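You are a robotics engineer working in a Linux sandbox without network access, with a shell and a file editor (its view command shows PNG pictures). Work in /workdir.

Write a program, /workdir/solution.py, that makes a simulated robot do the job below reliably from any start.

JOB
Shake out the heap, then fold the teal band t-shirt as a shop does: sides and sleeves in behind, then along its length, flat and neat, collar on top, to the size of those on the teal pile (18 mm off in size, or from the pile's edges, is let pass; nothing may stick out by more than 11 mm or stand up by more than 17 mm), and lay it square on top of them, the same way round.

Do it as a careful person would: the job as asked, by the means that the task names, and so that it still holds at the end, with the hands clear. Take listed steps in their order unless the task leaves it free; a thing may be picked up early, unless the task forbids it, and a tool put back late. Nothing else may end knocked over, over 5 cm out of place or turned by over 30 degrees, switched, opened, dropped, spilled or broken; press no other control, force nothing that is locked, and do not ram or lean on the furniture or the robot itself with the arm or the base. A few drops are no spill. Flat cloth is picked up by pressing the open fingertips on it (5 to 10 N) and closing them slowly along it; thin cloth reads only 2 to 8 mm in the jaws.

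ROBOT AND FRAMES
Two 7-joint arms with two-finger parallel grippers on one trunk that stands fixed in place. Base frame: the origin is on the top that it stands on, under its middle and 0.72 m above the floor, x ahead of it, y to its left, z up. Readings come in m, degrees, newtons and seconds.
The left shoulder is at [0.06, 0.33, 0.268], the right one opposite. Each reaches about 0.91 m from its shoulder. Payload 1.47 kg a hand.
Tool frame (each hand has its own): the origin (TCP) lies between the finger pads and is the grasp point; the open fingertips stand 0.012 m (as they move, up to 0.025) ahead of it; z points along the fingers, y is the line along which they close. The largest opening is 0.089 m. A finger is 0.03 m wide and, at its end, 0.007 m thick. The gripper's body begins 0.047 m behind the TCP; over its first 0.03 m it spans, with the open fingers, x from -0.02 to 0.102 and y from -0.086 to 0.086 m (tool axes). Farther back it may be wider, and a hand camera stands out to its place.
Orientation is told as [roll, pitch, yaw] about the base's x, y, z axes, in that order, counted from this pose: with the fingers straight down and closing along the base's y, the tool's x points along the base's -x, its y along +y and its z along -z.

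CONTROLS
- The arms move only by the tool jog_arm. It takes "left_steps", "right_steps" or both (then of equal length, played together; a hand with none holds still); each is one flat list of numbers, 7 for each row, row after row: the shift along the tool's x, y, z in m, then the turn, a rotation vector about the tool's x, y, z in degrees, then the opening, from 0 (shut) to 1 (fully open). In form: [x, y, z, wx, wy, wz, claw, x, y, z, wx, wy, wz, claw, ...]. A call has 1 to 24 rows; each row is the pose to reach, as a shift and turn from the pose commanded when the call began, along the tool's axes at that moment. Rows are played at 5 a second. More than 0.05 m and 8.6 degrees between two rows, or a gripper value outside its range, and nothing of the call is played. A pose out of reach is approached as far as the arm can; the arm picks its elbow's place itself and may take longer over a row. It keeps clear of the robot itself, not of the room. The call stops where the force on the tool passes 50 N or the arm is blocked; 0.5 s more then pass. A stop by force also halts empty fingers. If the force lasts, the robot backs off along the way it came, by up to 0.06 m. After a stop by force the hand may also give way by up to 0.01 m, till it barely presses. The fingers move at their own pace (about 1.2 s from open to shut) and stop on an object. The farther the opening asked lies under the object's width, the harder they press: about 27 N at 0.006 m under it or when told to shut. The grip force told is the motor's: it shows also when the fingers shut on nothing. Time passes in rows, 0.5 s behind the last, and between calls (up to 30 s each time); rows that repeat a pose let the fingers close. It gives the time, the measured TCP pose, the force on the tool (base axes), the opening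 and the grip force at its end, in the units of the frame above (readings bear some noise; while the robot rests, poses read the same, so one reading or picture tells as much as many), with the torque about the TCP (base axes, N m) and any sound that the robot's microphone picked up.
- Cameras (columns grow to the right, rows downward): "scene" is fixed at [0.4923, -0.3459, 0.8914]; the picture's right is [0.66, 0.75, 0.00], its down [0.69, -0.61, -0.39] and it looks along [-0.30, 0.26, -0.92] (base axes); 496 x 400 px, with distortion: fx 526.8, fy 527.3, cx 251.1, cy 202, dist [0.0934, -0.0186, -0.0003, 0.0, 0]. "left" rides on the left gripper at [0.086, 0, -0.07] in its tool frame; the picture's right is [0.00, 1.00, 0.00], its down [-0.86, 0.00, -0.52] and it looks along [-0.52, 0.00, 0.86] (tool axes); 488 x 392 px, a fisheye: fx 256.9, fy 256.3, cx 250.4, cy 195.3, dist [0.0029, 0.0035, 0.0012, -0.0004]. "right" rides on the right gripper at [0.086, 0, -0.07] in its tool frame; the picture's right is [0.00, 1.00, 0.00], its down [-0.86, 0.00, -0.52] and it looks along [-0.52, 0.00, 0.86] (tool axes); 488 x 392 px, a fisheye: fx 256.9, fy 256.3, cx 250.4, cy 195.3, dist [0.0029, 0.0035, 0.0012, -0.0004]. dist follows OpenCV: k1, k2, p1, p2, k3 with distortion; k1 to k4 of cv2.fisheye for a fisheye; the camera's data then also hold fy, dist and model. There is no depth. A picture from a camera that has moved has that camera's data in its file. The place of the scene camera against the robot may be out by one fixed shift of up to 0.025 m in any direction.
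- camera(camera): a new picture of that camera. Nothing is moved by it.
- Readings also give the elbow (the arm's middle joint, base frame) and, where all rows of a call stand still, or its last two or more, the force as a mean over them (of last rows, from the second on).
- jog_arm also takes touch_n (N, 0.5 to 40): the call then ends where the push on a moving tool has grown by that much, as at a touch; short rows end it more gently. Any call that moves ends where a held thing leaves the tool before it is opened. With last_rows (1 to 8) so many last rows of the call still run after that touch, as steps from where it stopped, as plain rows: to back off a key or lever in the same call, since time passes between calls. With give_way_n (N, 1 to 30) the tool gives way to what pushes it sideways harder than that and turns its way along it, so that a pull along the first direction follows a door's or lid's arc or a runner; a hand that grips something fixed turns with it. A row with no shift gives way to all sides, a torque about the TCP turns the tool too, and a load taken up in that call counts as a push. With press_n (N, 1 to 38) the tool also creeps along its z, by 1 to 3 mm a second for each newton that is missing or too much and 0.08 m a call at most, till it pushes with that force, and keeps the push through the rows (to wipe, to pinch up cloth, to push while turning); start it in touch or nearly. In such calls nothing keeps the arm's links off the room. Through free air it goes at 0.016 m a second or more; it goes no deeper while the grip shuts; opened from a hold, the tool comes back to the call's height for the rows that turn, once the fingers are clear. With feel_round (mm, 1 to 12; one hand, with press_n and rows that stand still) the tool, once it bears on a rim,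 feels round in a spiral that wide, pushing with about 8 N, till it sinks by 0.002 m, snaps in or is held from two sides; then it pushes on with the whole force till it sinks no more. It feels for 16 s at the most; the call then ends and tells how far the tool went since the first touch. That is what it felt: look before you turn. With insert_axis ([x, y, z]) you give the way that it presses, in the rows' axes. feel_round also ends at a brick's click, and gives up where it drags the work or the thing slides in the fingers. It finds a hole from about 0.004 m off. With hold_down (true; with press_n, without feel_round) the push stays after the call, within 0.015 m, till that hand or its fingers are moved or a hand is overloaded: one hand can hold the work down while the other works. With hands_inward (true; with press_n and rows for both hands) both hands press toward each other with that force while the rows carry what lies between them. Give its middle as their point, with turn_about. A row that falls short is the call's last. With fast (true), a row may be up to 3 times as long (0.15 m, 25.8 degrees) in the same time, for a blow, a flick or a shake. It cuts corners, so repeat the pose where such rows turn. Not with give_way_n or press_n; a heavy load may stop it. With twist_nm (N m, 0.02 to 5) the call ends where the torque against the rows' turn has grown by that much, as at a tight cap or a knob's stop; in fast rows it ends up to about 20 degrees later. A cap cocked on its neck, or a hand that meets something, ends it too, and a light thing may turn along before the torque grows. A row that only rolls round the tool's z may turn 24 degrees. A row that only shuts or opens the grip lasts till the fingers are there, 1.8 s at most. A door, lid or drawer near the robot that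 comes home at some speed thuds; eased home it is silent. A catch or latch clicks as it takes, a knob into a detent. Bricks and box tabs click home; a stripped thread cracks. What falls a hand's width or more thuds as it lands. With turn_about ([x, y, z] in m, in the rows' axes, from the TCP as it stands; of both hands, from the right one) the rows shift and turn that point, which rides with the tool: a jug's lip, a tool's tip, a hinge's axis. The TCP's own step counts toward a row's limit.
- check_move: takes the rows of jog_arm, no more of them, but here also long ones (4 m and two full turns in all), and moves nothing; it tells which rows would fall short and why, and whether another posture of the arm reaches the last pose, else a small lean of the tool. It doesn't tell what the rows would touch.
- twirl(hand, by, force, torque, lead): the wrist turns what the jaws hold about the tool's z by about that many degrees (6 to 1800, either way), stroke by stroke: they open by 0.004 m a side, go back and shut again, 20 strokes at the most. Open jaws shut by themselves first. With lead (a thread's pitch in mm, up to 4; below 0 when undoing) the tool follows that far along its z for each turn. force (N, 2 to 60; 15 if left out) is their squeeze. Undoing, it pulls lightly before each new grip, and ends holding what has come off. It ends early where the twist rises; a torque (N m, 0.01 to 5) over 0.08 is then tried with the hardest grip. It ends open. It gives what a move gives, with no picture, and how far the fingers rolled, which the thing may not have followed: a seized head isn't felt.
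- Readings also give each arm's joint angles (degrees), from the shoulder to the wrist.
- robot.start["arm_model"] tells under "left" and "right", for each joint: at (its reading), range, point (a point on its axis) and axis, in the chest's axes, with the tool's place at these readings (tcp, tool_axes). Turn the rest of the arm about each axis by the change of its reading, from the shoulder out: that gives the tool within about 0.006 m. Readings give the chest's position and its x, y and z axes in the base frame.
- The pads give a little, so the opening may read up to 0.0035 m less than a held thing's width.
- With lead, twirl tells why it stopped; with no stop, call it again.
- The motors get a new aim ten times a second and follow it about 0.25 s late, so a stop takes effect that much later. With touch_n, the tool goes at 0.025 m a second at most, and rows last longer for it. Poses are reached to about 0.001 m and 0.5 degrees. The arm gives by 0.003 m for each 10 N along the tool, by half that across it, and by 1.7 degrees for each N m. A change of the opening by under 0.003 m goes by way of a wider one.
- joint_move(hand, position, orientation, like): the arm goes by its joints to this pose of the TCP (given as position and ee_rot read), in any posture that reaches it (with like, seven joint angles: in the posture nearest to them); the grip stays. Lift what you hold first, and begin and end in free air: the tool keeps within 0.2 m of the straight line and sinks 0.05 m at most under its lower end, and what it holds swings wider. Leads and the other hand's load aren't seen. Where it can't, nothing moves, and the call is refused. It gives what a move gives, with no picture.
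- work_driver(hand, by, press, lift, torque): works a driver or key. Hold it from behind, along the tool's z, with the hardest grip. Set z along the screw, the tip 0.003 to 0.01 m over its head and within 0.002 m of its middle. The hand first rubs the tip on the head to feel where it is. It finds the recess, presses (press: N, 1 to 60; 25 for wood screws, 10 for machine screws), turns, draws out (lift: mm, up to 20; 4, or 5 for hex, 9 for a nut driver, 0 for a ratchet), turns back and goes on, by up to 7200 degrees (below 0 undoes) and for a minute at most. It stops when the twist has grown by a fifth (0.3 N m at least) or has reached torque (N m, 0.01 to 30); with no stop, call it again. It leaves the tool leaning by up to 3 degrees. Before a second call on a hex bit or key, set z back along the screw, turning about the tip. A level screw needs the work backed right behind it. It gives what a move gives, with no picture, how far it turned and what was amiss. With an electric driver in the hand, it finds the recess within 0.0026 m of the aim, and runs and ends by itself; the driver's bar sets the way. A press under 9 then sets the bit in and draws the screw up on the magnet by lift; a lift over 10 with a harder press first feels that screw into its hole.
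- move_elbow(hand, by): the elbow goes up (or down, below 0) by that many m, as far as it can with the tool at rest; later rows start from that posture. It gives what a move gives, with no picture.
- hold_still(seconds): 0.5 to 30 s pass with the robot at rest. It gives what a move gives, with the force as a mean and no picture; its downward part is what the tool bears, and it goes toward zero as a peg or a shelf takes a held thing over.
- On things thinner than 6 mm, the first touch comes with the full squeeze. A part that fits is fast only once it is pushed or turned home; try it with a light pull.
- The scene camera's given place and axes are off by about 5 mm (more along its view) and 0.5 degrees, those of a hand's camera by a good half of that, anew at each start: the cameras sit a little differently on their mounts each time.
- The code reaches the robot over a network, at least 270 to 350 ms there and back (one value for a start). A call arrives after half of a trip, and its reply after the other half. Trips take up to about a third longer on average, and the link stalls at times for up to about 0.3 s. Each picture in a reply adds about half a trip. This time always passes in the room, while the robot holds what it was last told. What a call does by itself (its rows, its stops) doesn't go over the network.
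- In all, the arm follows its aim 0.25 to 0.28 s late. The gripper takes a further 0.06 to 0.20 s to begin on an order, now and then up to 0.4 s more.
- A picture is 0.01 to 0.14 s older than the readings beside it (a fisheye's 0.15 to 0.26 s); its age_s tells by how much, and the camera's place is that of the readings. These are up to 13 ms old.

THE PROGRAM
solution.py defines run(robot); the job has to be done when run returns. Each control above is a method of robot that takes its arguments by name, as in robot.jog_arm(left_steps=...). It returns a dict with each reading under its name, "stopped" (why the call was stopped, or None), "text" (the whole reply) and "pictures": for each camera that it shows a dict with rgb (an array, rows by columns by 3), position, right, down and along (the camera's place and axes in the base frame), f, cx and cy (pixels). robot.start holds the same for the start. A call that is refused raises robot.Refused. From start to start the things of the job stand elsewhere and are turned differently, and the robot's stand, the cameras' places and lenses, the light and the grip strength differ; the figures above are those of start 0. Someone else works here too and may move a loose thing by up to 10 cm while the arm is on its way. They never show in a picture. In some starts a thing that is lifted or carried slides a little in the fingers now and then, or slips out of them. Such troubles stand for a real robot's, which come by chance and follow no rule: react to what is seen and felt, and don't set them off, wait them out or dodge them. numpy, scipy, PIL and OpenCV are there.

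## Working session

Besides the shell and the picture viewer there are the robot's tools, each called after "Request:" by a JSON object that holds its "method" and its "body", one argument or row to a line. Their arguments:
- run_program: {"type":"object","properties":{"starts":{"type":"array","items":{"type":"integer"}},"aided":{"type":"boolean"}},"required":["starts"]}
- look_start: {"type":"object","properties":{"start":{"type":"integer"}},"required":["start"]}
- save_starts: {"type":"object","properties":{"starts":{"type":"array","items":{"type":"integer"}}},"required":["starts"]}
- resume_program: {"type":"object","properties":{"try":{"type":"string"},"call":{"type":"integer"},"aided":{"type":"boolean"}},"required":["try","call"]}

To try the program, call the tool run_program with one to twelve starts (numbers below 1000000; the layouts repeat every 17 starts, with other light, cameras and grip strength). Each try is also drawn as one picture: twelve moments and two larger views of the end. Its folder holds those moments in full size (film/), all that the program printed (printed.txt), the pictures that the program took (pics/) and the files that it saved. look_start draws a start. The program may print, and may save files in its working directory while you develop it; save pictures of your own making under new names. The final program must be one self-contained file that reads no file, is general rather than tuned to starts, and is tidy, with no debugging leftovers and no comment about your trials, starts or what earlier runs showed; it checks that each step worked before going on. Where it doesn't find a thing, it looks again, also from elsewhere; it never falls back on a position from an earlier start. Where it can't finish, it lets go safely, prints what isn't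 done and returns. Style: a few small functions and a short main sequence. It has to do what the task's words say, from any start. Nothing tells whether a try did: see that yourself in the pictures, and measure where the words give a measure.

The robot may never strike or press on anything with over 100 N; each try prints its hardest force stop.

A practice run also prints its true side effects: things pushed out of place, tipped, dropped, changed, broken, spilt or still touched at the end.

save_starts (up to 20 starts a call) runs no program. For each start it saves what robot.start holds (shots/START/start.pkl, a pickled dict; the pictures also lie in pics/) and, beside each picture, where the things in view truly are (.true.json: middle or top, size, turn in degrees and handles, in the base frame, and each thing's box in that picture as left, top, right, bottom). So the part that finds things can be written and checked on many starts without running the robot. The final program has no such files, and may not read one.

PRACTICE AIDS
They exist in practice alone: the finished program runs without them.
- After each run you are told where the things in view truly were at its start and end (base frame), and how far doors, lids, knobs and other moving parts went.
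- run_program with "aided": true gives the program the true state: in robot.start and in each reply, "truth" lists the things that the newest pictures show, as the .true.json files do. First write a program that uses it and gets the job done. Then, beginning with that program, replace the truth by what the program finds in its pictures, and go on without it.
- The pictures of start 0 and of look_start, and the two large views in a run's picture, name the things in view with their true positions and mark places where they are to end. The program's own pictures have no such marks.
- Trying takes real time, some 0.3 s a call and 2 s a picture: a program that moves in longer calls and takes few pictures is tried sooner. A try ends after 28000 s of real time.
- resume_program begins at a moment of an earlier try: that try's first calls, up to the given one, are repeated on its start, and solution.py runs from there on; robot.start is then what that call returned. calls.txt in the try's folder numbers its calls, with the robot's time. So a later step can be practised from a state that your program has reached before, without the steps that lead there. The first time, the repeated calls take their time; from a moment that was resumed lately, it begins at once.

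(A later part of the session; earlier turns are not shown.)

View /workdir/view/a.png

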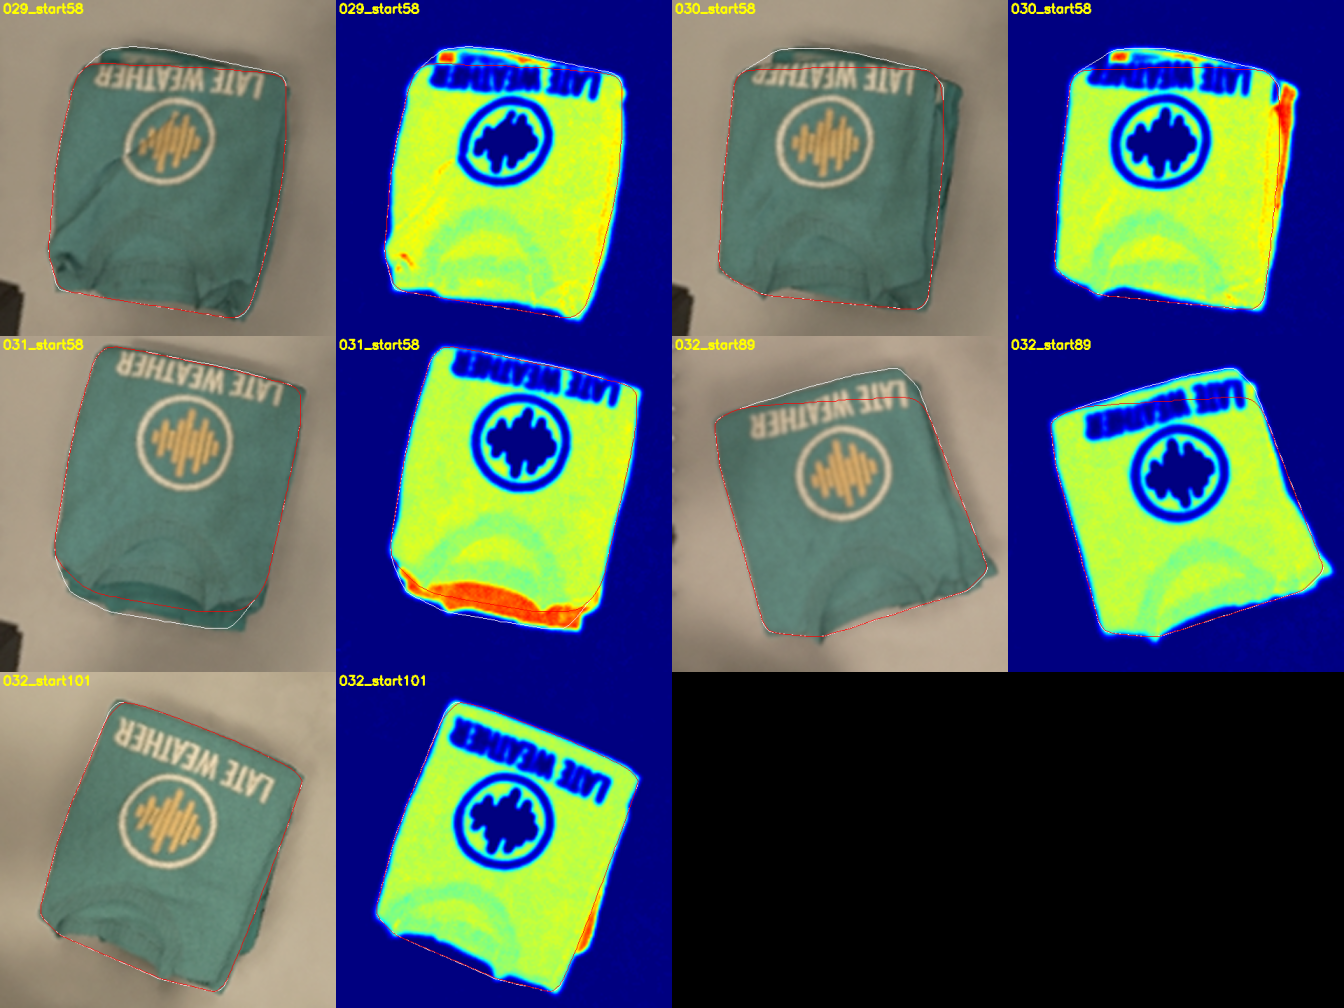

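```bash
cd /workdir; wc -l src/*.py; cat src/a_arms.py
```

```text
  154 src/a_arms.py
  208 src/b_see.py
  462 src/c_act.py
   35 src/d_main.py
    3 src/y_var.py
   90 src/z_debug.py
  952 total
"""Shake out a heaped t-shirt, fold it as a shop does and lay it on the pile.

Points and directions on the table are complex numbers: x + iy in the base frame.
"""
from contextlib import suppress
from itertools import combinations, count, product
from types import SimpleNamespace

import cv2
import numpy as np
from scipy import ndimage
from scipy.spatial.transform import Rotation as Rot

HANDS = ("left", "right")
SIDE = {"left": 1, "right": -1}
SHOULDER = {hand: 0.06 + 0.33j * SIDE[hand] for hand in HANDS}
UP = np.array([0.0, 0.0, 1.0])
REACH = 0.81                      # from a shoulder to the farthest place where cloth can be pinched
TIP = 0.0245                      # the nearly shut fingertips, ahead of the TCP
WIDTH, LENGTH, PILE_TOP = 0.21, 0.239, 0.041
LEEWAY, STICK_OUT = 0.017, 0.011
STRIP = 0.199                     # between the side creases; the layers widen it again
FOLD = 0.111                      # from the shirt's middle to where a side is pinched for its crease
HOLD = 0.088                      # from the strip's middle to each hand that holds one of its ends
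H_THICK, H_LOSS, H_SHORT = 0.003, 0.16, 0.037
P_THICK, P_START, P_END, P_HANG = 0.006, -0.035, 0.036, 0.18
BULGE, STROKE, P_BITE, H_BITE = 0.1, 0.04, 0.041, 0.03
LAST_ATTEMPT, LAST_SPREAD = 800, 1100     # seconds after which these are not begun any more


class Setback(Exception):
    """A step did not work; the shirt has to be put down and looked at again."""


# ---------------------------------------------------------------- moving

def unit(z):
    return z / abs(z)


def xyz(p, z=0.0):
    return np.array([p.real, p.imag, z])


def upright(heading):
    """The tool with its fingers straight down and its camera toward heading."""
    return Rot.from_euler("xz", [np.pi, np.angle(heading)])


def pose(hand, p, z, heading=None, lean=0j, claw=None):
    """The fingertips at p and height z. They lean by lean (degrees), and to or from the shoulder as the reach asks."""
    out = unit(p - SHOULDER[hand])
    tilts = lean + np.array(sorted(range(-35, 66), key=abs)) * out
    turns = Rot.from_rotvec(xyz(-1j) * tilts.real[:, None] + xyz(1) * tilts.imag[:, None], degrees=True)
    wrist = xyz(p - SHOULDER[hand], z - 0.268) + turns.apply((0.247 + TIP) * UP - 0.076 * xyz(out))
    far = np.linalg.norm(wrist, axis=1)
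    turn = turns[int(np.max([far - 0.633, 0.17 - far, 0.11 - wrist @ xyz(out), 0 * far], axis=0).argmin())]
    twist = 0 if heading is None else np.clip(np.angle(heading / out), -2.88, 2.88)
    return xyz(p, z) + TIP * turn.apply(UP), turn * upright(out * np.exp(1j * twist)), claw


class Arms:
    """Keeps the commanded poses and turns goals in the base frame into rows."""

    def __init__(self, robot):
        self.robot, self.now = robot, dict(robot.start)
        self.pos, self.rot, self.claw = {}, {}, {}
        for hand in HANDS:
            self.sync(hand)
            self.claw[hand] = 0.0 if self.now[hand + "_grasp_force"] > 5 else 1.0

    def sync(self, hand):
        push = self.now[hand + "_wrist_force"][2]
        self.pos[hand] = np.array(self.now[hand + "_position"]) - UP * 0.0003 * push * (push > 2)
        self.rot[hand] = Rot.from_euler("xyz", self.now[hand + "_ee_rot"], degrees=True) * upright(-1)

    def tips(self, hand):
        return self.pos[hand] + self.rot[hand].apply(TIP * UP)

    def at(self, hand):
        return complex(*self.tips(hand)[:2])

    def heading(self, hand):
        return unit(complex(*self.rot[hand].apply([1, 0, 0])[:2]))

    def raised(self, hand, z=0.27):
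        return pose(hand, self.at(hand), z, self.heading(hand)) if self.tips(hand)[2] < z else ()

    def holds(self, hand):
        return self.claw[hand] == 0 and self.now[hand + "_grip_width"] > 0.001

    def call(self, control, **arguments):
        try:
            self.now.update(getattr(self.robot, control)(**arguments))
        except self.robot.Refused as why:
            raise Setback(str(why)) from None

    def play(self, rows, **options):
        """rows: for each hand, a (position, rotation, claw) for each row."""
        for first in range(0, len(next(iter(rows.values()))), 24):
            part = {hand: poses[first:first + 24] for hand, poses in rows.items()}
            steps = {}
            for hand, poses in part.items():
                back = self.rot[hand].inv()
                steps[hand + "_steps"] = [float(v) for p, r, claw in poses for v in
                                          (*back.apply(p - self.pos[hand]), *(back * r).as_rotvec(degrees=True), claw)]
            self.call("jog_arm", **steps, **options)
            stopped = self.now["stopped"]
            for hand, poses in part.items():
                self.pos[hand], self.rot[hand], self.claw[hand] = poses[-1]
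                short = np.linalg.norm(self.pos[hand] - self.now[hand + "_position"])
                if stopped or "press_n" in options or short > 0.008:
                    self.sync(hand)
                if short > 0.03 and not options:
                    stopped = stopped or f"the {hand} hand fell short"
            if stopped and "touch_n" in options and "as was asked" in stopped:
                return
            if stopped:
                raise Setback(stopped)

    def go(self, goals, step=0.045, **options):
        """goals: for each hand, a list of (position, rotation, claw); what is None or left out stays."""
        rows = {hand: [(self.pos[hand], self.rot[hand], self.claw[hand])] for hand in goals}
        for k in range(max(map(len, goals.values()))):
            legs = {}
            for hand, way in goals.items():
                old = rows[hand][-1]
                goal = (*(way[k] if k < len(way) else ()), None, None, None)
                p, r, claw = (o if g is None else g for g, o in zip(goal, old))
                legs[hand] = old, p - old[0], (old[1].inv() * r).as_rotvec(), claw
            n = max(int(np.ceil(max(np.linalg.norm(shift) / step, np.linalg.norm(spin) / 0.145, 1)))
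                    for _, shift, spin, _ in legs.values())
            for hand, (old, shift, spin, claw) in legs.items():
                rows[hand] += [(old[0] + shift * t, old[1] * Rot.from_rotvec(spin * t), claw) for t in np.arange(1, n + 1) / n]
        self.play({hand: poses[1:] for hand, poses in rows.items()}, **options)

    def swing(self, hand, goal):
        """Goes by the joints, into the posture with the elbow up."""
        out = complex(*goal[0][:2]) - SHOULDER[hand]
        azimuth, twist = (SIDE[hand] * np.angle([out, complex(*goal[1].apply([1, 0, 0])[:2]) / out], deg=True)).tolist()
        self.call("joint_move", hand=hand, position=goal[0].tolist(), like=[-azimuth, 0, 0, 90, 0, 70, twist],
                  orientation=(goal[1] * upright(-1).inv()).as_euler("xyz", degrees=True).tolist())
        self.sync(hand)

    def approach(self, goals):
        """As go, but one hand after the other goes to its first goal by the joints, so that the arms keep their posture."""
        for hand, way in goals.items():
            with suppress(Setback):
                self.swing(hand, way[0])
        self.go(goals)

    def picture(self, camera):
        return self.robot.camera(camera=camera)["pictures"][camera]
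```

```bash
cd /workdir; cat src/b_see.py
```

```text
# ---------------------------------------------------------------- seeing

CELL, CORNER = 0.002, 0.85 + 0.65j
GRID = CORNER - CELL * (np.arange(450)[:, None] + 1j * np.arange(660))

# The flat shirt, from the middle of its neck: real toward the hem, imaginary across.
NECK, SLEEVE, HEM = 0.055j, 0.118 + 0.27j, 0.48 + 0.174j
TOP_EDGE = np.array([0.018 - 0.094j, 0.008 - 0.07j, -NECK, 0.011 - 0.03j, 0.015, 0.011 + 0.03j, NECK,
                     0.008 + 0.07j, 0.045 + 0.165j, SLEEVE, 0.19 + 0.226j])
NOTCH = np.r_[TOP_EDGE[:8], TOP_EDGE[0].conjugate()]
HEM_CORNER = np.array([HEM - 0.12, HEM, HEM - 0.12j])


def from_above(pic, z):
    """The fisheye picture laid on GRID at height z."""
    rays = np.dstack([GRID.real, GRID.imag, np.full(GRID.shape, z)]) - pic["position"]
    x, y, depth = (rays @ pic[axis] for axis in ("right", "down", "along"))
    r = np.hypot(x, y) + 1e-12
    t = np.arctan2(r, depth)
    scale = t * np.polyval([*pic["dist"][3::-1], 1], t * t) / r
    return cv2.remap(pic["rgb"], (x * scale * pic["f"] + pic["cx"]).astype("f4"),
                     (y * scale * pic["fy"] + pic["cy"]).astype("f4"), cv2.INTER_LINEAR)


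def greenness(pic, z):
    """Green against red, counted from the table's: about 0.56 on the shirt, 0.8 on the pile; nan where unseen."""
    rgb = from_above(pic, z)
    red, green, _ = np.moveaxis(np.log(cv2.GaussianBlur(rgb, (0, 0), 0.7) + 4.0), -1, 0)
    seen = ndimage.binary_erosion(rgb.any(axis=2), iterations=2)
    near = seen & (abs(GRID.real - 0.33) < 0.18) & (abs(GRID.imag) < 0.4)
    bright = near & (red >= np.percentile(red[near], 75))
    return np.where(seen, green - red - np.median((green - red)[bright]), np.nan)


def largest(mask):
    labels, count = ndimage.label(mask)
    return labels == 1 + np.bincount(labels.ravel(), minlength=2)[1:].argmax() if count else mask


def hull(mask):
    filled = np.zeros(mask.shape, "u1")
    if mask.any():
        cv2.fillConvexPoly(filled, cv2.convexHull(cv2.findNonZero(mask.astype("u1"))), 1)
    return filled > 0


def pile_patch(green):
    """The cells where the pile shows."""
    shirt = ndimage.binary_opening((green > 0.35) & (green < 0.66), iterations=6)
    return hull(largest(ndimage.binary_opening(green > 0.7, iterations=3))) & ~shirt


def inside(mask, p):
    cell = (CORNER - np.asarray(p)) / CELL
    return mask[np.clip(np.rint(cell.real).astype(int), 0, mask.shape[0] - 1),
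                np.clip(np.rint(cell.imag).astype(int), 0, mask.shape[1] - 1)]


def resample(line):
    way = np.r_[0, np.cumsum(abs(np.diff(line)))]
    return np.interp(np.arange(0, way[-1], 0.004), way, line)


def outline(mask):
    """The edge of the mask, clockwise."""
    col, row = max(cv2.findContours(mask.astype("u1"), cv2.RETR_EXTERNAL, cv2.CHAIN_APPROX_NONE)[0], key=len)[:, 0].T
    edge = ndimage.gaussian_filter1d(GRID[row, col], 1.5, mode="wrap")
    if (edge.conj() * np.roll(edge, -1)).imag.sum() > 0:
        edge = edge[::-1]
    return resample(np.r_[edge, edge[0]])


def cloth(green, within, folded=False):
    """The largest teal thing: its mask, outline, area, and the places where its print shows."""
    teal = within & (green > 0.2) & ndimage.binary_dilation(green > 0.35, iterations=2)
    mask = ndimage.binary_closing(teal, iterations=2) | teal
    mask = largest(ndimage.binary_opening(ndimage.binary_fill_holes(mask), iterations=1))
    if folded:
        mask = hull(mask)
    if mask.sum() * CELL ** 2 < 0.005:
        return None
    ink = ndimage.binary_erosion(mask, iterations=4) & ~teal
    return SimpleNamespace(mask=mask, edge=outline(mask), area=mask.sum() * CELL ** 2, ink=GRID[ink],
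                           face_up=ink.sum() * CELL ** 2 > 0.0008)


def rectangle(thing, long_side=None):
    """The rectangle round a thing: centre, axis (toward its print's side), length and width."""
    axes = np.exp(1j * np.radians(np.arange(0, 90, 0.5)))
    local = thing.edge[None] / axes[:, None]
    axis = axes[(np.ptp(local.real, axis=1) * np.ptp(local.imag, axis=1)).argmin()]
    toward = thing.ink.mean() - thing.edge.mean() if long_side is None else long_side
    axis = max(axis * 1j ** np.arange(4), key=lambda a: (toward / a).real)
    local = thing.edge / axis
    (near, far), (right, left) = np.percentile(local.real, [3, 95]), np.percentile(local.imag, [7, 93])
    return SimpleNamespace(centre=axis * complex(near + far, right + left) / 2, axis=axis, length=far - near, width=left - right)


def print_place(thing, box):
    """Where the print begins below the collar, in the box's axes."""
    local = (thing.ink - box.centre) / box.axis
    return complex(np.percentile(local.real, 10), np.median(local.imag))


def beyond(box, p):
    """How far p lies outside the box; below 0 inside it."""
    local = (p - box.centre) / box.axis
    return np.maximum(abs(local.real) - box.length / 2, abs(local.imag) - box.width / 2)


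def match(edge, pattern, far):
    """Lays the pattern on the edge from each of its points, as far as the table goes: misfit, origin and axis of each."""
    pattern = resample(pattern)
    runs = edge[(np.arange(len(edge))[:, None] + np.arange(len(pattern))) % len(edge)]
    weights = np.cumprod(runs.real < far - 0.005, axis=1) + 1e-6

    def mean(values):
        return (weights * values).sum(axis=1, keepdims=True) / weights.sum(axis=1, keepdims=True)
    middles, shapes = mean(runs), pattern - mean(pattern)
    axes = unit(mean((runs - middles) * shapes.conj()))
    misfit = np.sqrt(mean(abs(runs - middles - axes * shapes) ** 2))[:, 0] + 0.02 * (1 - weights.mean(axis=1)) ** 2
    return misfit, (middles - axes * mean(pattern))[:, 0], axes[:, 0]


def fit_side(shirt, sign, far):
    """Where the neck, sleeve and hem corner of one side of the flat shirt fit the outline best, and at what cost."""
    def mirror(p):
        return p if sign > 0 else np.conj(p)
    (whole, *_), (notch, *_), (top, necks, top_axes), (low, origins, low_axes) = (
        match(shirt.edge[::sign], mirror(pattern), far) for pattern in (TOP_EDGE, NOTCH, TOP_EDGE[:-2], HEM_CORNER))
    hems = origins + low_axes * mirror(HEM)
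    gap = abs(hems - (necks + top_axes * mirror(HEM))[:, None])
    body = mirror((np.linspace(0.08, 0.3, 5)[:, None] + 1j * np.linspace(0, 0.14, 4)).ravel())
    bare = 1 - inside(shirt.mask, necks[:, None] + top_axes[:, None] * body).mean(axis=1)
    cost = (whole + 2 * notch + 0.02 * bare)[:, None] + 0.25 * low + 0.04 * gap + 0.004 * abs(np.angle(low_axes / top_axes[:, None]))
    i, j = np.unravel_index(cost.argmin(), cost.shape)
    i, j = (min((k + np.arange(-n, n + 1)) % len(low), key=misfit.__getitem__) for k, misfit, n in ((i, top, 4), (j, low, 8)))
    axis = unit((hems[j] - necks[i]) / mirror(HEM))
    return SimpleNamespace(
        cost=cost.min(), sign=sign, axis=axis, out=axis * 1j * sign, neck=necks[i], top_axis=top_axes[i],
        hem=hems[j], low_axis=low_axes[j], square=low[j] < 0.008,
        flat=top[i] < 0.004 and low[j] < 0.005 and abs(abs(hems[j] - necks[i]) - abs(HEM)) < 0.02,
        hem_left=is_left(hems[j], hems[j] - 0.43 * axis) and abs(hems[j] - SHOULDER["left"]) < REACH + 0.06)


def find_side(shirt, far):
    """The side that shows best; rather the far one, and rather one whose hem is for the left hand."""
    return min((fit_side(shirt, sign, far) for sign in (1, -1)), key=lambda s: s.cost - 0.004 * (s.out.real + s.hem_left))


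def on_top_edge(side, p):
    """Where a point of the flat shirt's upper part lies."""
    return side.neck + side.top_axis * complex(p.real, p.imag * side.sign)


def is_left(p, q):
    """Whether the left hand can take p and the right hand q without the arms crossing."""
    return sum(SIDE[hand] * (abs(p - shoulder) - abs(q - shoulder)) for hand, shoulder in SHOULDER.items()) < 0.06


def first_crease(shirt, side):
    """The line of the other side's fold, if that lies straight and where it belongs: a point and its direction."""
    local = (shirt.edge - side.neck) / side.axis
    along, across = local.real, local.imag * side.sign
    part = (across < -0.06) & (along > 0.07) & (along < HEM.real - 0.035)
    if part.sum() < 60:
        return None
    line = np.polyfit(along[part], across[part], 1)
    off = np.polyval(line, along) - across
    if abs(np.polyval(line, [0.04, HEM.real]) + STRIP / 2).max() > 0.014 or off.max() > 0.012 or off[part].min() < -0.012:
        return None
    return side.neck + side.out * line[1], unit(side.axis + side.out * line[0])


def entry(shirt, p, way, depth):
    """The point that lies depth inside the cloth's edge, on the line through p along way."""
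    line = p + way * np.arange(-0.06, 0.1, 0.001)
    return line[inside(shirt.mask, line).argmax()] + way * depth


def hold_spot(room, shirt, hand, p, across):
    """The free place on the table nearest to p where both fingertips, closing along across, stand on cloth."""
    free = (GRID.real < room.far - 0.02) & (GRID.imag > room.right + 0.04) & (beyond(room.pile, GRID) > 0.03)
    places = GRID[shirt.mask & free & (abs(GRID - SHOULDER[hand]) < REACH)]
    if not len(places):
        raise Setback("the shirt lies out of reach")
    tips = across * np.array([0.026 + 0.006j, 0.026 - 0.006j, -0.026 + 0.006j, -0.026 - 0.006j, 0.012j, -0.012j])
    off = (~inside(shirt.mask, places[:, None] + tips)).sum(axis=1)
    return places[(abs(places - p) + 0.012 * off).argmin()]


def corner_pair(shirt, held):
    """Two corners of the outline with the cloth on one side of them, other than the two held last.

    The span of the last hold tells what was held. After sleeves a pair on the right brings the neck to the right,
    after the hem one on the left does; after one side, the far pair opens the other side.
    """
    edge, places = outline(hull(shirt.mask)), GRID[shirt.mask][::10]
    turn = -np.angle((np.roll(edge, -10) - edge) / (edge - np.roll(edge, 10)))
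    peaks = np.flatnonzero((turn == ndimage.maximum_filter1d(turn, 21, mode="wrap")) & (turn > 0.7))
    toward, scores = (1j, 1, -1j)[np.digitize(abs(held[0] - held[1]), [0.295, 0.385])], {}
    for i, j in combinations(sorted(peaks, key=lambda k: -(edge[k] / toward).imag), 2):
        p, q = edge[i], edge[j]
        share = (((places - p) / (q - p)).imag > 0).mean()
        if 0.26 < abs(p - q) < 0.57 and not all(min(abs(p - old), abs(q - old)) < 0.1 for old in held):
            scores[p, q] = min(turn[i], 1.7) + min(turn[j], 1.7) - 6 * min(share, 1 - share) + 2 * ((p + q) / toward).real
    return max(scores, key=scores.get, default=None)
```

```bash
cd /workdir; cat src/c_act.py
```

```text
# ---------------------------------------------------------------- looking

def view(hand, p, z=0.48):
    return pose(hand, p, z, lean=14 * unit(p - SHOULDER[hand]), claw=1.0)


def view_over(hand, p, z):
    """The hand's camera straight over p."""
    return view(hand, p - 0.03 * unit(p - SHOULDER[hand]), z)


def park(hand):
    return view(hand, 0.3 + 0.33j if hand == "left" else 0.3 - 0.5j, 0.4)


def find_pile(arms, near, beside=False):
    """The pile's rectangle, seen from right above it. beside: the cells that the shirt covers."""
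    places = [near, near - 0.15, near + 0.15j - 0.05]
    for _ in range(5):
        arms.go({"left": [view_over("left", places[0], 0.4)]})
        green = greenness(arms.picture("left"), PILE_TOP - 0.01)
        patch = pile_patch(green)
        pile = cloth(green, patch | ndimage.binary_dilation(patch, iterations=20) & ~np.array(beside), folded=True)
        if pile is None or not pile.face_up:
            places.append(places.pop(0))
            continue
        box = rectangle(pile)
        if abs(box.centre - places[0]) < 0.03:
            return SimpleNamespace(centre=box.centre, axis=box.axis, length=LENGTH, width=WIDTH, print=print_place(pile, box))
        places[0] = box.centre
    raise Setback("the pile is not in sight")


def survey(arms):
    """Where the table ends, where the pile lies, and the middle of the free part between them."""
    arms.swing("right", view("right", 0.36 - 0.3j, 0.43))
    arms.swing("left", view("left", 0.36 + 0.25j, 0.4))
    green = greenness(arms.picture("right"), 0.0)
    table = ndimage.binary_opening(ndimage.median_filter(np.nan_to_num(green, nan=-1) > -0.06, 5), iterations=3)
    steps = np.arange(0, 0.55, CELL)
    far, right = (np.median([steps[inside(table, p + way * steps).argmin()] for p in starts])
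                  for way, starts in ((1, 0.3 - 1j * np.linspace(0, 0.33, 12)), (-1j, np.linspace(0.2, 0.5, 12) - 0.1j)))
    pile = find_pile(arms, 0.5 + 0.28j)
    left = (pile.centre + pile.axis * (np.array([-1, 1]) * LENGTH - 1j * WIDTH) / 2).imag.min()
    return SimpleNamespace(far=0.3 + far, right=-0.1 - right, pile=pile, middle=max(left - 0.275, -0.1 - right + 0.27))


def find_shirt(arms, room, hand, z=0.004, within=True, folded=False):
    green = greenness(arms.picture(hand), z)
    table = (GRID.real < room.far + 0.03) & (GRID.imag > room.right - 0.03) & within
    return cloth(green, table & ~ndimage.binary_dilation(pile_patch(green), iterations=6), folded)


def look(arms, room, z=0.004, over=None):
    """Lifts the hands clear and finds the shirt with the right hand's camera, else with the left's."""
    for hand, other, middle in (("right", "left", room.middle - 0.06), ("left", "right", room.middle + 0.2)):
        arms.go({h: [arms.raised(h)] for h in HANDS})
        arms.approach({other: [park(other)], hand: [view(hand, complex(0.37, middle)) if over is None else view_over(hand, over, 0.33)]})
        shirt = find_shirt(arms, room, hand, z, folded=over is not None)
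        if shirt:
            return shirt
    raise Setback("the shirt is not in sight")


def neat_box(thing, axis, length, width, what):
    """The rectangle round the folded shirt, if that fills it and has the right size."""
    box = rectangle(thing, axis)
    if (abs(box.length - length) > LEEWAY or abs(box.width - width) > LEEWAY
            or beyond(box, thing.edge).max() > STICK_OUT or thing.area < 0.92 * box.length * box.width):
        raise Setback(f"the {what} is not neat")
    return box


def neat_packet(thing, axis, pile, what):
    """The same for a shirt that has to look like those on the pile."""
    box = neat_box(thing, axis, pile.length, pile.width, what)
    off = print_place(thing, box) - pile.print if thing.face_up else np.inf
    if abs(off.real) > 0.03 or abs(off.imag) > LEEWAY:
        raise Setback(f"the {what} does not show its front as the pile does")
    return box


# ---------------------------------------------------------------- holding cloth

def check(arms, hands):
    if not all(arms.holds(hand) for hand in hands):
        raise Setback("a hand holds no cloth")


def pinch(arms, spots, thick=0.006, force=7):
    """Presses the open fingertips on the cloth and shuts them. spots: for each hand, a place and a heading."""
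    goals = {}
    for hand, (p, heading) in reversed(spots.items()):
        at, rot, _ = pose(hand, p, thick, heading)
        at += UP * (abs(rot.as_matrix()[2, :2]) @ [0.015, 0.024])
        apart = p - np.mean([spot[0] for spot in spots.values()])
        wide = 0.4 * apart if abs(apart) < 0.14 else 0j
        goals[hand] = [pose(hand, p + wide, z, heading, claw=0.45) for z in (0.27, 0.1)] + [(at + 0.012 * UP, rot), (at,)]
    for claw, move in ((0.45, arms.approach), (0.65, arms.go)):
        move(goals)
        arms.play({hand: [(arms.pos[hand], arms.rot[hand], c) for c in [claw] * 7 + [0.0]] for hand in goals}, press_n=force)
        goals = {hand: [(*way[-2], 0.65), way[-1]] for hand, way in goals.items() if not arms.holds(hand)}
        if not goals:
            return
    raise Setback("the fingers took no cloth")


def clamp(arms, spots, thick, bite):
    """Takes the edge of a stack: the inner finger stays on it while the outer one sweeps all layers up from the table.

    spots: for each hand, a place on the edge and the way inward. The inner finger stands bite inside the edge.
    """
    def stage(hand, gap):
        edge, inward = spots[hand]
        lean = np.arcsin(thick / (gap + 0.007))
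        middle = edge + inward * (bite - gap / 2)
        z = (gap / 2 + 0.007) * np.sin(lean) - 0.0015
        return pose(hand, middle, z, max(1j * inward, -1j * inward, key=np.real), np.degrees(lean) * inward, gap / 0.089)
    wide, ways = bite + 0.02, {}
    for hand, (edge, inward) in reversed(spots.items()):
        at, rot, claw = stage(hand, wide)
        ways[hand] = [(at + xyz(0.05 * inward, 0.14), rot, claw), (at + 0.03 * UP,), (at + 0.008 * UP,), (at,)]
    arms.approach(ways)
    arms.play({hand: [stage(hand, gap) for gap in np.linspace(wide, 0.012, 9)] + [(*stage(hand, 0.012)[:2], 0.0)] * 2 for hand in spots})
    check(arms, spots)


def let_go(arms, hands):
    """Opens the fingers and draws them back along themselves."""
    arms.go({hand: [(None, None, 0.4), (arms.pos[hand] + arms.rot[hand].apply([0, 0, -0.04]),)] for hand in hands})


def brush_off(arms, strokes):
    """Opens the fingers and, swinging them from the wrist, brushes the edge that they held down flat as they rise."""
    line, goals = unit(arms.at("left") - arms.at("right")), {}
    for hand, stroke in strokes.items():
        at, rot = arms.pos[hand] + xyz(stroke), Rot.from_rotvec(xyz(-4j * stroke)) * arms.rot[hand]
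        goals[hand] = [(None, None, 0.4), (at + 0.008 * UP, rot), (at + 0.03 * UP,), (at + xyz(0.02 * SIDE[hand] * line, 0.06),)]
    arms.go(goals, step=0.025)


def shake(arms, hands, stroke):
    arms.play({hand: [(arms.pos[hand] - np.array(stroke) * k, arms.rot[hand], 0.0) for k in (1, 0, 1, 0)] for hand in hands}, fast=True)
    check(arms, hands)


class Pair:
    """Both hands on the cloth. line points from the right hand to the left, and the hands turn with it."""

    def __init__(self, arms, leans=(0j, 0j)):
        left, right = (arms.at(hand) for hand in HANDS)
        self.half, self.line = np.linalg.norm(arms.tips("left") - arms.tips("right")) / 2, unit(left - right)
        self.arms, self.twist = arms, {hand: arms.heading(hand) / self.line for hand in HANDS}
        self.centre, self.z = (left + right) / 2, max(arms.tips(hand)[2] for hand in HANDS)
        self.lean = dict(zip(HANDS, leans))

    @classmethod
    def take(cls, arms, left, right):
        if abs(left - right) < 0.2:
            raise Setback("the hands would come too near each other")
        line, spots = unit(left - right), {}
        for hand, p in zip(HANDS, (left, right)):
            out = p - SHOULDER[hand]
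            spots[hand] = p, unit(out) if abs(out) > 0.715 else -SIDE[hand] * line      # a leaning hand closes across its lean
        pinch(arms, spots, thick=0.008)
        return cls(arms)

    def carry(self, *stations, step=0.045):
        """stations: (centre, height, line) each."""
        goals = {hand: [] for hand in HANDS}
        for centre, z, line in stations:
            turn = np.angle(line / self.line)
            n = int(max(np.hypot(abs(centre - self.centre) + abs(turn) * self.half, z - self.z) / step, abs(turn) / 0.13)) + 1
            for t, hand in product(np.arange(1, n + 1) / n, HANDS):
                now = self.line * np.exp(1j * turn * t)
                goals[hand].append(pose(hand, self.centre + (centre - self.centre) * t + SIDE[hand] * self.half * now,
                                        self.z + (z - self.z) * t, self.twist[hand] * now, self.lean[hand]))
            self.centre, self.z, self.line = centre, z, line
        self.arms.go(goals, step=0.0495)
        check(self.arms, HANDS)

    def lay(self, end, height):
        """Sinks to end in a low arc, so that the hanging cloth lies down behind the hands, and lets go."""
        arms, way, n = self.arms, unit(end - self.centre), 12
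        arc = [(t + BULGE * np.sin(np.pi * t), t - BULGE * np.sin(np.pi * t), t) for t in np.arange(1, n + 1) / n]
        arms.go({hand: [pose(hand, self.centre + (end - self.centre) * on + SIDE[hand] * self.half * self.line,
                             self.z + (height - self.z) * down, self.twist[hand] * self.line, self.lean[hand] * (1 - t))
                        for on, down, t in arc] for hand in HANDS})
        check(arms, HANDS)
        brush_off(arms, {hand: STROKE * way for hand in HANDS})

    def stretch(self):
        """Draws the left hand away till the cloth is taut."""
        arms = self.arms
        end = pose("left", arms.at("right") + 0.56 * self.line, self.z, self.twist["left"] * self.line)
        arms.go({"left": [end]}, step=0.015, touch_n=2)
        self.half = abs(arms.at("left") - arms.at("right")) / 2 - 0.006
        self.carry((self.centre, self.z, self.line))


# ---------------------------------------------------------------- shaking out

def spread(pair, room, hang, near=0.225):
    """Lifts the shirt, shakes it and lays it down, drawing it toward the robot till it lies smooth."""
    pair.carry((pair.centre, pair.z + 0.1, pair.line), (0.45 + 1j * room.middle, hang + 0.1, 1j))
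    pair.stretch()
    shake(pair.arms, HANDS, [0.1, 0, 0.06])
    pair.half = min(pair.half, 0.245)
    y = max(room.middle, room.right + 0.045 + pair.half)
    start, end = complex(0.69, y), complex(near, y)
    pair.carry((start, hang + 0.03, 1j))
    pair.carry((start, hang, 1j), (start - hang + 0.04, 0.04, 1j), (end, 0.012, 1j))
    let_go(pair.arms, HANDS)


def trail(arms, room, hand, hang):
    """Lets the shirt hang from one hand, shakes it and draws it out along the table, toward that hand's side."""
    other, side = HANDS[hand == "left"], SIDE[hand]
    middle, run = complex(0.38, room.middle), min(hang, 0.41)
    heading = 1j if hand == "right" else None
    arms.go({hand: [arms.raised(hand), pose(hand, middle, hang + 0.1, heading)], other: [arms.raised(other), park(other)]})
    shake(arms, [hand], [0, 0, 0.13])
    way = [(0, 0.08), (0, 0.025), (0.5, 0.025), (1, 0.025)]
    arms.go({hand: [pose(hand, middle + 1j * side * (run * t - 0.2), hang + up - run * t, heading) for t, up in way]})
    check(arms, [hand])


def pinch_end(arms, room, hand, shirt):
    """Pinches that end of the shirt which lies on the hand's side."""
    if shirt is None:
        raise Setback("the shirt's end is not in sight")
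    tip = shirt.edge[(shirt.edge.imag * SIDE[hand]).argmax()]
    inward = unit(GRID[shirt.mask & (abs(GRID - tip) < 0.06)].mean() - tip)
    spot = hold_spot(room, shirt, hand, tip, 1j * inward)
    if abs(spot - arms.at(HANDS[hand == "left"])) < 0.25 and any(map(arms.holds, HANDS)):
        raise Setback("the shirt hangs too short")
    pinch(arms, {hand: (spot, max(inward, -inward, key=lambda h: (h / (0.5 - 1j * SIDE[hand])).real))}, thick=0.012)


def grab_heap(arms, room, shirt):
    """Shuts the left hand on the top of the heap, lower each time that it finds nothing."""
    top = GRID[shirt.mask][ndimage.distance_transform_edt(shirt.mask)[shirt.mask].argmax()]
    base = PILE_TOP if beyond(room.pile, top) < 0.03 else 0
    arms.go({"left": [pose("left", top, 0.25, claw=0.5)]})
    for z in (0.06, 0.035) if shirt.area < 0.04 else ():
        arms.go({"left": [pose("left", top, base + z, claw=0.5), (None, None, 0.0)]})
        if arms.now["left_grip_width"] > 0.002:
            return
        arms.go({"left": [(None, None, 0.5)]})
    pinch(arms, {"left": (top, None)}, thick=base + 0.02)


def shake_out(arms, room, by_end=False):
    """Hangs the shirt up, then from the end that hung lowest, and spreads it between that and the next lowest."""
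    shirt = look(arms, room, 0.02)
    arms.go({"right": [park("right")]})
    if by_end:
        pinch_end(arms, room, "left", shirt)
    else:
        grab_heap(arms, room, shirt)
    trail(arms, room, "left", 0.52 if by_end else 0.34)
    let_go(arms, ["left"])
    pinch_end(arms, room, "right", look(arms, room))
    trail(arms, room, "right", 0.56)
    arms.go({"left": [view("left", complex(0.35, room.middle + 0.17), 0.34)]})
    pinch_end(arms, room, "left", find_shirt(arms, room, "left"))
    spread(Pair(arms), room, 0.335)


def best_corners(shirt, side, held, stuck):
    """The corners to open the shirt by: hem and sleeve, or both sleeves to turn it round or to let the hem fall open."""
    if side.cost > 0.028:
        return corner_pair(shirt, held)
    return side.hem if side.hem_left and not stuck else on_top_edge(side, 0.06 - 0.32j), on_top_edge(side, 0.11 + 0.3j)


def lay_by_corners(arms, room, shirt, corners):
    left, right = corners if is_left(*corners) else corners[::-1]
    spots = (hold_spot(room, shirt, hand, p, 1j * unit(left - right)) for hand, p in zip(HANDS, (left, right)))
    spread(Pair.take(arms, *spots), room, 0.425)


# ---------------------------------------------------------------- folding

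def lay_by_side(arms, room, shirt, side):
    """Takes the shirt by the fold line of one side; if it lay front up, that side so comes to hang behind."""
    shoulder = entry(shirt, on_top_edge(side, 0.025 + 1j * FOLD), side.top_axis, 0.02)
    hem = side.hem + 0.03 * (side.axis + side.out)
    if side.square:
        hem = entry(shirt, side.hem - (HEM.imag - FOLD) * side.low_axis * 1j * side.sign, -side.low_axis, 0.018)
    pair = Pair.take(arms, *(hold_spot(room, shirt, hand, p, side.out) for hand, p in zip(HANDS, (hem, shoulder))))
    spread(pair, room, 0.355, np.clip(room.far - 0.38, 0.225, 0.27))


def fold_over(arms, shifts, leans, rise, height):
    """Carries the edge that the hands hold over in an arc, by their shifts, and lays it down at height."""
    n, goals = int(max(map(abs, shifts)) / 0.025) + 1, {}
    for hand, shift, lean in zip(HANDS, shifts, leans):
        start, z, heading = arms.at(hand), arms.tips(hand)[2], arms.heading(hand)
        goals[hand] = [pose(hand, start + shift * (1 - np.cos(np.pi * t)) / 2,
                            z * (1 - t) ** 2 + height * t + rise * abs(shift) * np.sin(np.pi * t), heading, -lean * t * unit(shift))
                       for t in np.arange(1, n + 1) / n]
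    arms.go(goals, step=0.0495)
    check(arms, HANDS)
    brush_off(arms, {hand: 0.012 * unit(shift) for hand, shift in zip(HANDS, shifts)})


def fold_second_side(arms, room, shirt, side, crease):
    """Folds the open side of the shirt, which lies front down, over its back."""
    start, along = crease
    out, spots, shifts = along * 1j * side.sign, {}, []
    for hand, near, depth, roll in (("left", side.hem - 0.02 * along, 0.008, 0.024),
                                    ("right", on_top_edge(side, 0.127 + 0.262j), 0.005, 0.029)):
        spot = entry(shirt, near, -out, depth)
        spot -= out * max(spot.real - room.far + 0.02, 0)
        flap = ((spot - start) / out).real - STRIP
        spots[hand] = spot, -SIDE[hand] * along
        shifts.append(-out * (2 * flap - roll))
    pinch(arms, spots)
    fold_over(arms, shifts, (25, 25), 0.36, 0.012)


def fold_sides(arms, room):
    """Spreads the shirt anew till it lies front down with one side on its back, then folds the other side in.

    Returns the way from collar to hem.
    """
    behind, by_side, by_corners = False, 0, 0
    for step in count(1):
        if arms.now["time"] > LAST_SPREAD:
            raise Setback("the shirt does not come to lie flat")
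        held = [arms.at(hand) for hand in HANDS]
        shirt = look(arms, room)
        side = find_side(shirt, room.far)
        crease = behind and side.flat and not shirt.face_up and first_crease(shirt, side)
        if crease:
            fold_second_side(arms, room, shirt, side, crease)
            return crease[1]
        stuck = by_side > 1
        by_side = by_side + 1 if side.hem_left and side.cost < 0.022 - 0.004 * by_side else 0
        behind = by_side and shirt.face_up
        corners = not by_side and by_corners < 6 and shirt.area > 0.066 and best_corners(shirt, side, held, stuck)
        by_corners = by_corners + 1 if corners else 0
        if by_side:
            lay_by_side(arms, room, shirt, side)
        elif corners:
            lay_by_corners(arms, room, shirt, corners)
        else:
            shake_out(arms, room, by_end=step % 2 and np.ptp(shirt.edge.imag) > 0.3)


def end_spots(thing, box, way):
    """For each hand, a place on that end of the cloth, by its far or its near edge, and the way inward from there."""
    end = box.centre + way * box.length / 2
    outs = sorted((1j * way, -1j * way), key=lambda out: -out.real)
    middle = np.mean([entry(thing, end - 0.06 * way + out * box.width / 2, -out, 0) for out in outs]) + 0.04 * way
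    middle = np.mean([entry(thing, middle + out * 0.078, -way, 0) for out in outs])
    return {hand: (middle + out * HOLD, -way) for hand, out in zip(HANDS, outs)}


def lying_half(pair, room, crease, axis):
    """Holds the cloth up over the crease and finds what still lies on the table on the collar's side."""
    pair.carry((crease - 0.03 * axis, 0.235, pair.line), step=0.035)
    return find_shirt(pair.arms, room, "left", 0.007, ((GRID - crease) / axis).real < -0.11)


def take_packet(arms, room, near, axis):
    """Checks the packet, which lies collar down, finds the pile anew and takes the packet by its open end."""
    packet = look(arms, room, 0.016, near)
    box = neat_box(packet, axis, LENGTH, WIDTH, "packet")
    room.pile = find_pile(arms, room.pile.centre, ndimage.binary_dilation(packet.mask, iterations=5))
    clamp(arms, end_spots(packet, box, -box.axis), P_THICK, P_BITE)
    pair = Pair(arms)
    pair.carry((pair.centre + 0.04 * axis, 0.1, pair.line), step=0.035)
    return pair


def fold_length(arms, room, axis):
    """Lifts the hem, which draws the strip to the left, lays it on the shoulders and lifts both. Returns that hold."""
    strip = look(arms, room, 0.007)
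    box = neat_box(strip, axis, HEM.real, STRIP, "strip")
    axis, drag = box.axis, min(room.middle + 0.25, 0.06) - box.centre.imag
    clamp(arms, end_spots(strip, box, axis), H_THICK, H_BITE)
    pair, crease = Pair(arms, (0j, 15 * axis)), box.centre + drag * axis
    pair.half += 0.004
    pair.carry((pair.centre, 0.07, pair.line), (pair.centre + (drag - H_LOSS) * axis, 0.25, pair.line), step=0.035)
    half = lying_half(pair, room, crease, axis)
    for _ in range(3 if half else 0):
        shoulders = np.mean([p for p, _ in end_spots(half, rectangle(half, axis), -axis).values()])
        pair.carry((shoulders + 0.22 * axis, 0.19, pair.line), step=0.035)
        pair.lay(shoulders + H_SHORT * axis, 0.014)
        pair = take_packet(arms, room, shoulders + 0.1 * axis, axis)
        half = lying_half(pair, room, crease, axis)
        if half is None:
            hanging = find_shirt(arms, room, "left")
            if hanging is None or hanging.area < 0.036:
                return pair
            break
    raise Setback("the hands did not get hold of both halves")


# ---------------------------------------------------------------- stacking

def lay_on_pile(pair, room):
    """Sets the fold of the hanging packet on the pile's far edge and lays the packet down toward the robot, collar up."""
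    arms, pile, line = pair.arms, room.pile, room.pile.axis * 1j
    start, end = pile.centre + pile.axis * (LENGTH / 2 - P_START), pile.centre + pile.axis * (P_END - LENGTH / 2)
    pair.carry((pair.centre + 0.05, 0.295, unit(pair.line + line)), (start, 0.295, line), step=0.035)
    pair.carry((start, PILE_TOP + P_HANG, line), step=0.025)
    pair.lay(end, PILE_TOP + 0.014)
    arms.go({"left": [arms.raised("left")], "right": [pose("right", complex(0.36, room.middle), 0.27)]})


def pat_flat(arms, pile):
    row = np.array([-0.085, -0.025, 0.035, 0.09]) + 0.068j
    spots = pile.centre + pile.axis * np.r_[row, 0.09, 0.04, row[::-1].conj()]
    arms.go({"left": [pose("left", p, PILE_TOP + z, pile.axis, claw=0.45) for p in spots for z in (0.055, 0.02, 0.01, 0.01, 0.055)]})


def check_stack(arms, pile):
    """Looks down along both sides of the pile: the shirt on it has to be neat, front up, and in line with its edges."""
    masks = [beyond(pile, GRID) < 0.1] * 2
    for side in (1, -1):
        arms.go({"left": [arms.raised("left"), view_over("left", pile.centre + 0.07j * side * pile.axis, 0.32)]})
        green = greenness(arms.picture("left"), PILE_TOP + 0.014)
        own = hull(largest(ndimage.binary_opening((green > 0.3) & (green < 0.68), iterations=3)))
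        nearer = ndimage.distance_transform_edt(~own) < ndimage.distance_transform_edt(~(green > 0.68))
        stack, shirt = (cloth(green, within, folded=True) for within in (masks[0], masks[1] & nearer & own.any()))
        if shirt is None:
            raise Setback("the shirt does not lie on the pile")
        masks = stack.mask, shirt.mask
    box = neat_packet(shirt, pile.axis, pile, "shirt on the pile")
    corners = np.array([1 + 1j, 1 - 1j, -1 - 1j, -1 + 1j]) / 2
    ours, theirs = (b.centre + b.axis * (corners.real * b.length + 1j * corners.imag * b.width) for b in (box, pile))
    off = (ours - theirs) / pile.axis
    if max(*abs(off.real), *abs(off.imag), beyond(pile, shirt.edge).max(), beyond(box, stack.edge).max() - 0.008) > LEEWAY:
        raise Setback("the shirt does not lie square on the pile")


def take_back(arms, room):
    """Takes the shirt off the pile again."""
    pinch(arms, {"left": (room.pile.centre, None)}, thick=PILE_TOP + 0.025)
    arms.go({"left": [pose("left", room.pile.centre, 0.45)]})


def put_down(arms, room):
    """Lays down whatever is still held, over the free part of the table, and draws the hands back."""
    lifted = [hand for hand in HANDS if arms.holds(hand) and arms.tips(hand)[2] > 0.06]
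    with suppress(Setback):
        if lifted:
            let_go(arms, [HANDS[lifted[0] == "left"]])
            trail(arms, room, lifted[0], 0.42)
    for hand in HANDS:
        with suppress(Setback):
            let_go(arms, [hand])
    with suppress(Setback):
        arms.go({hand: [arms.raised(hand), park(hand)] for hand in HANDS})
    for hand in HANDS:
        with suppress(Setback):
            arms.swing(hand, park(hand))
```

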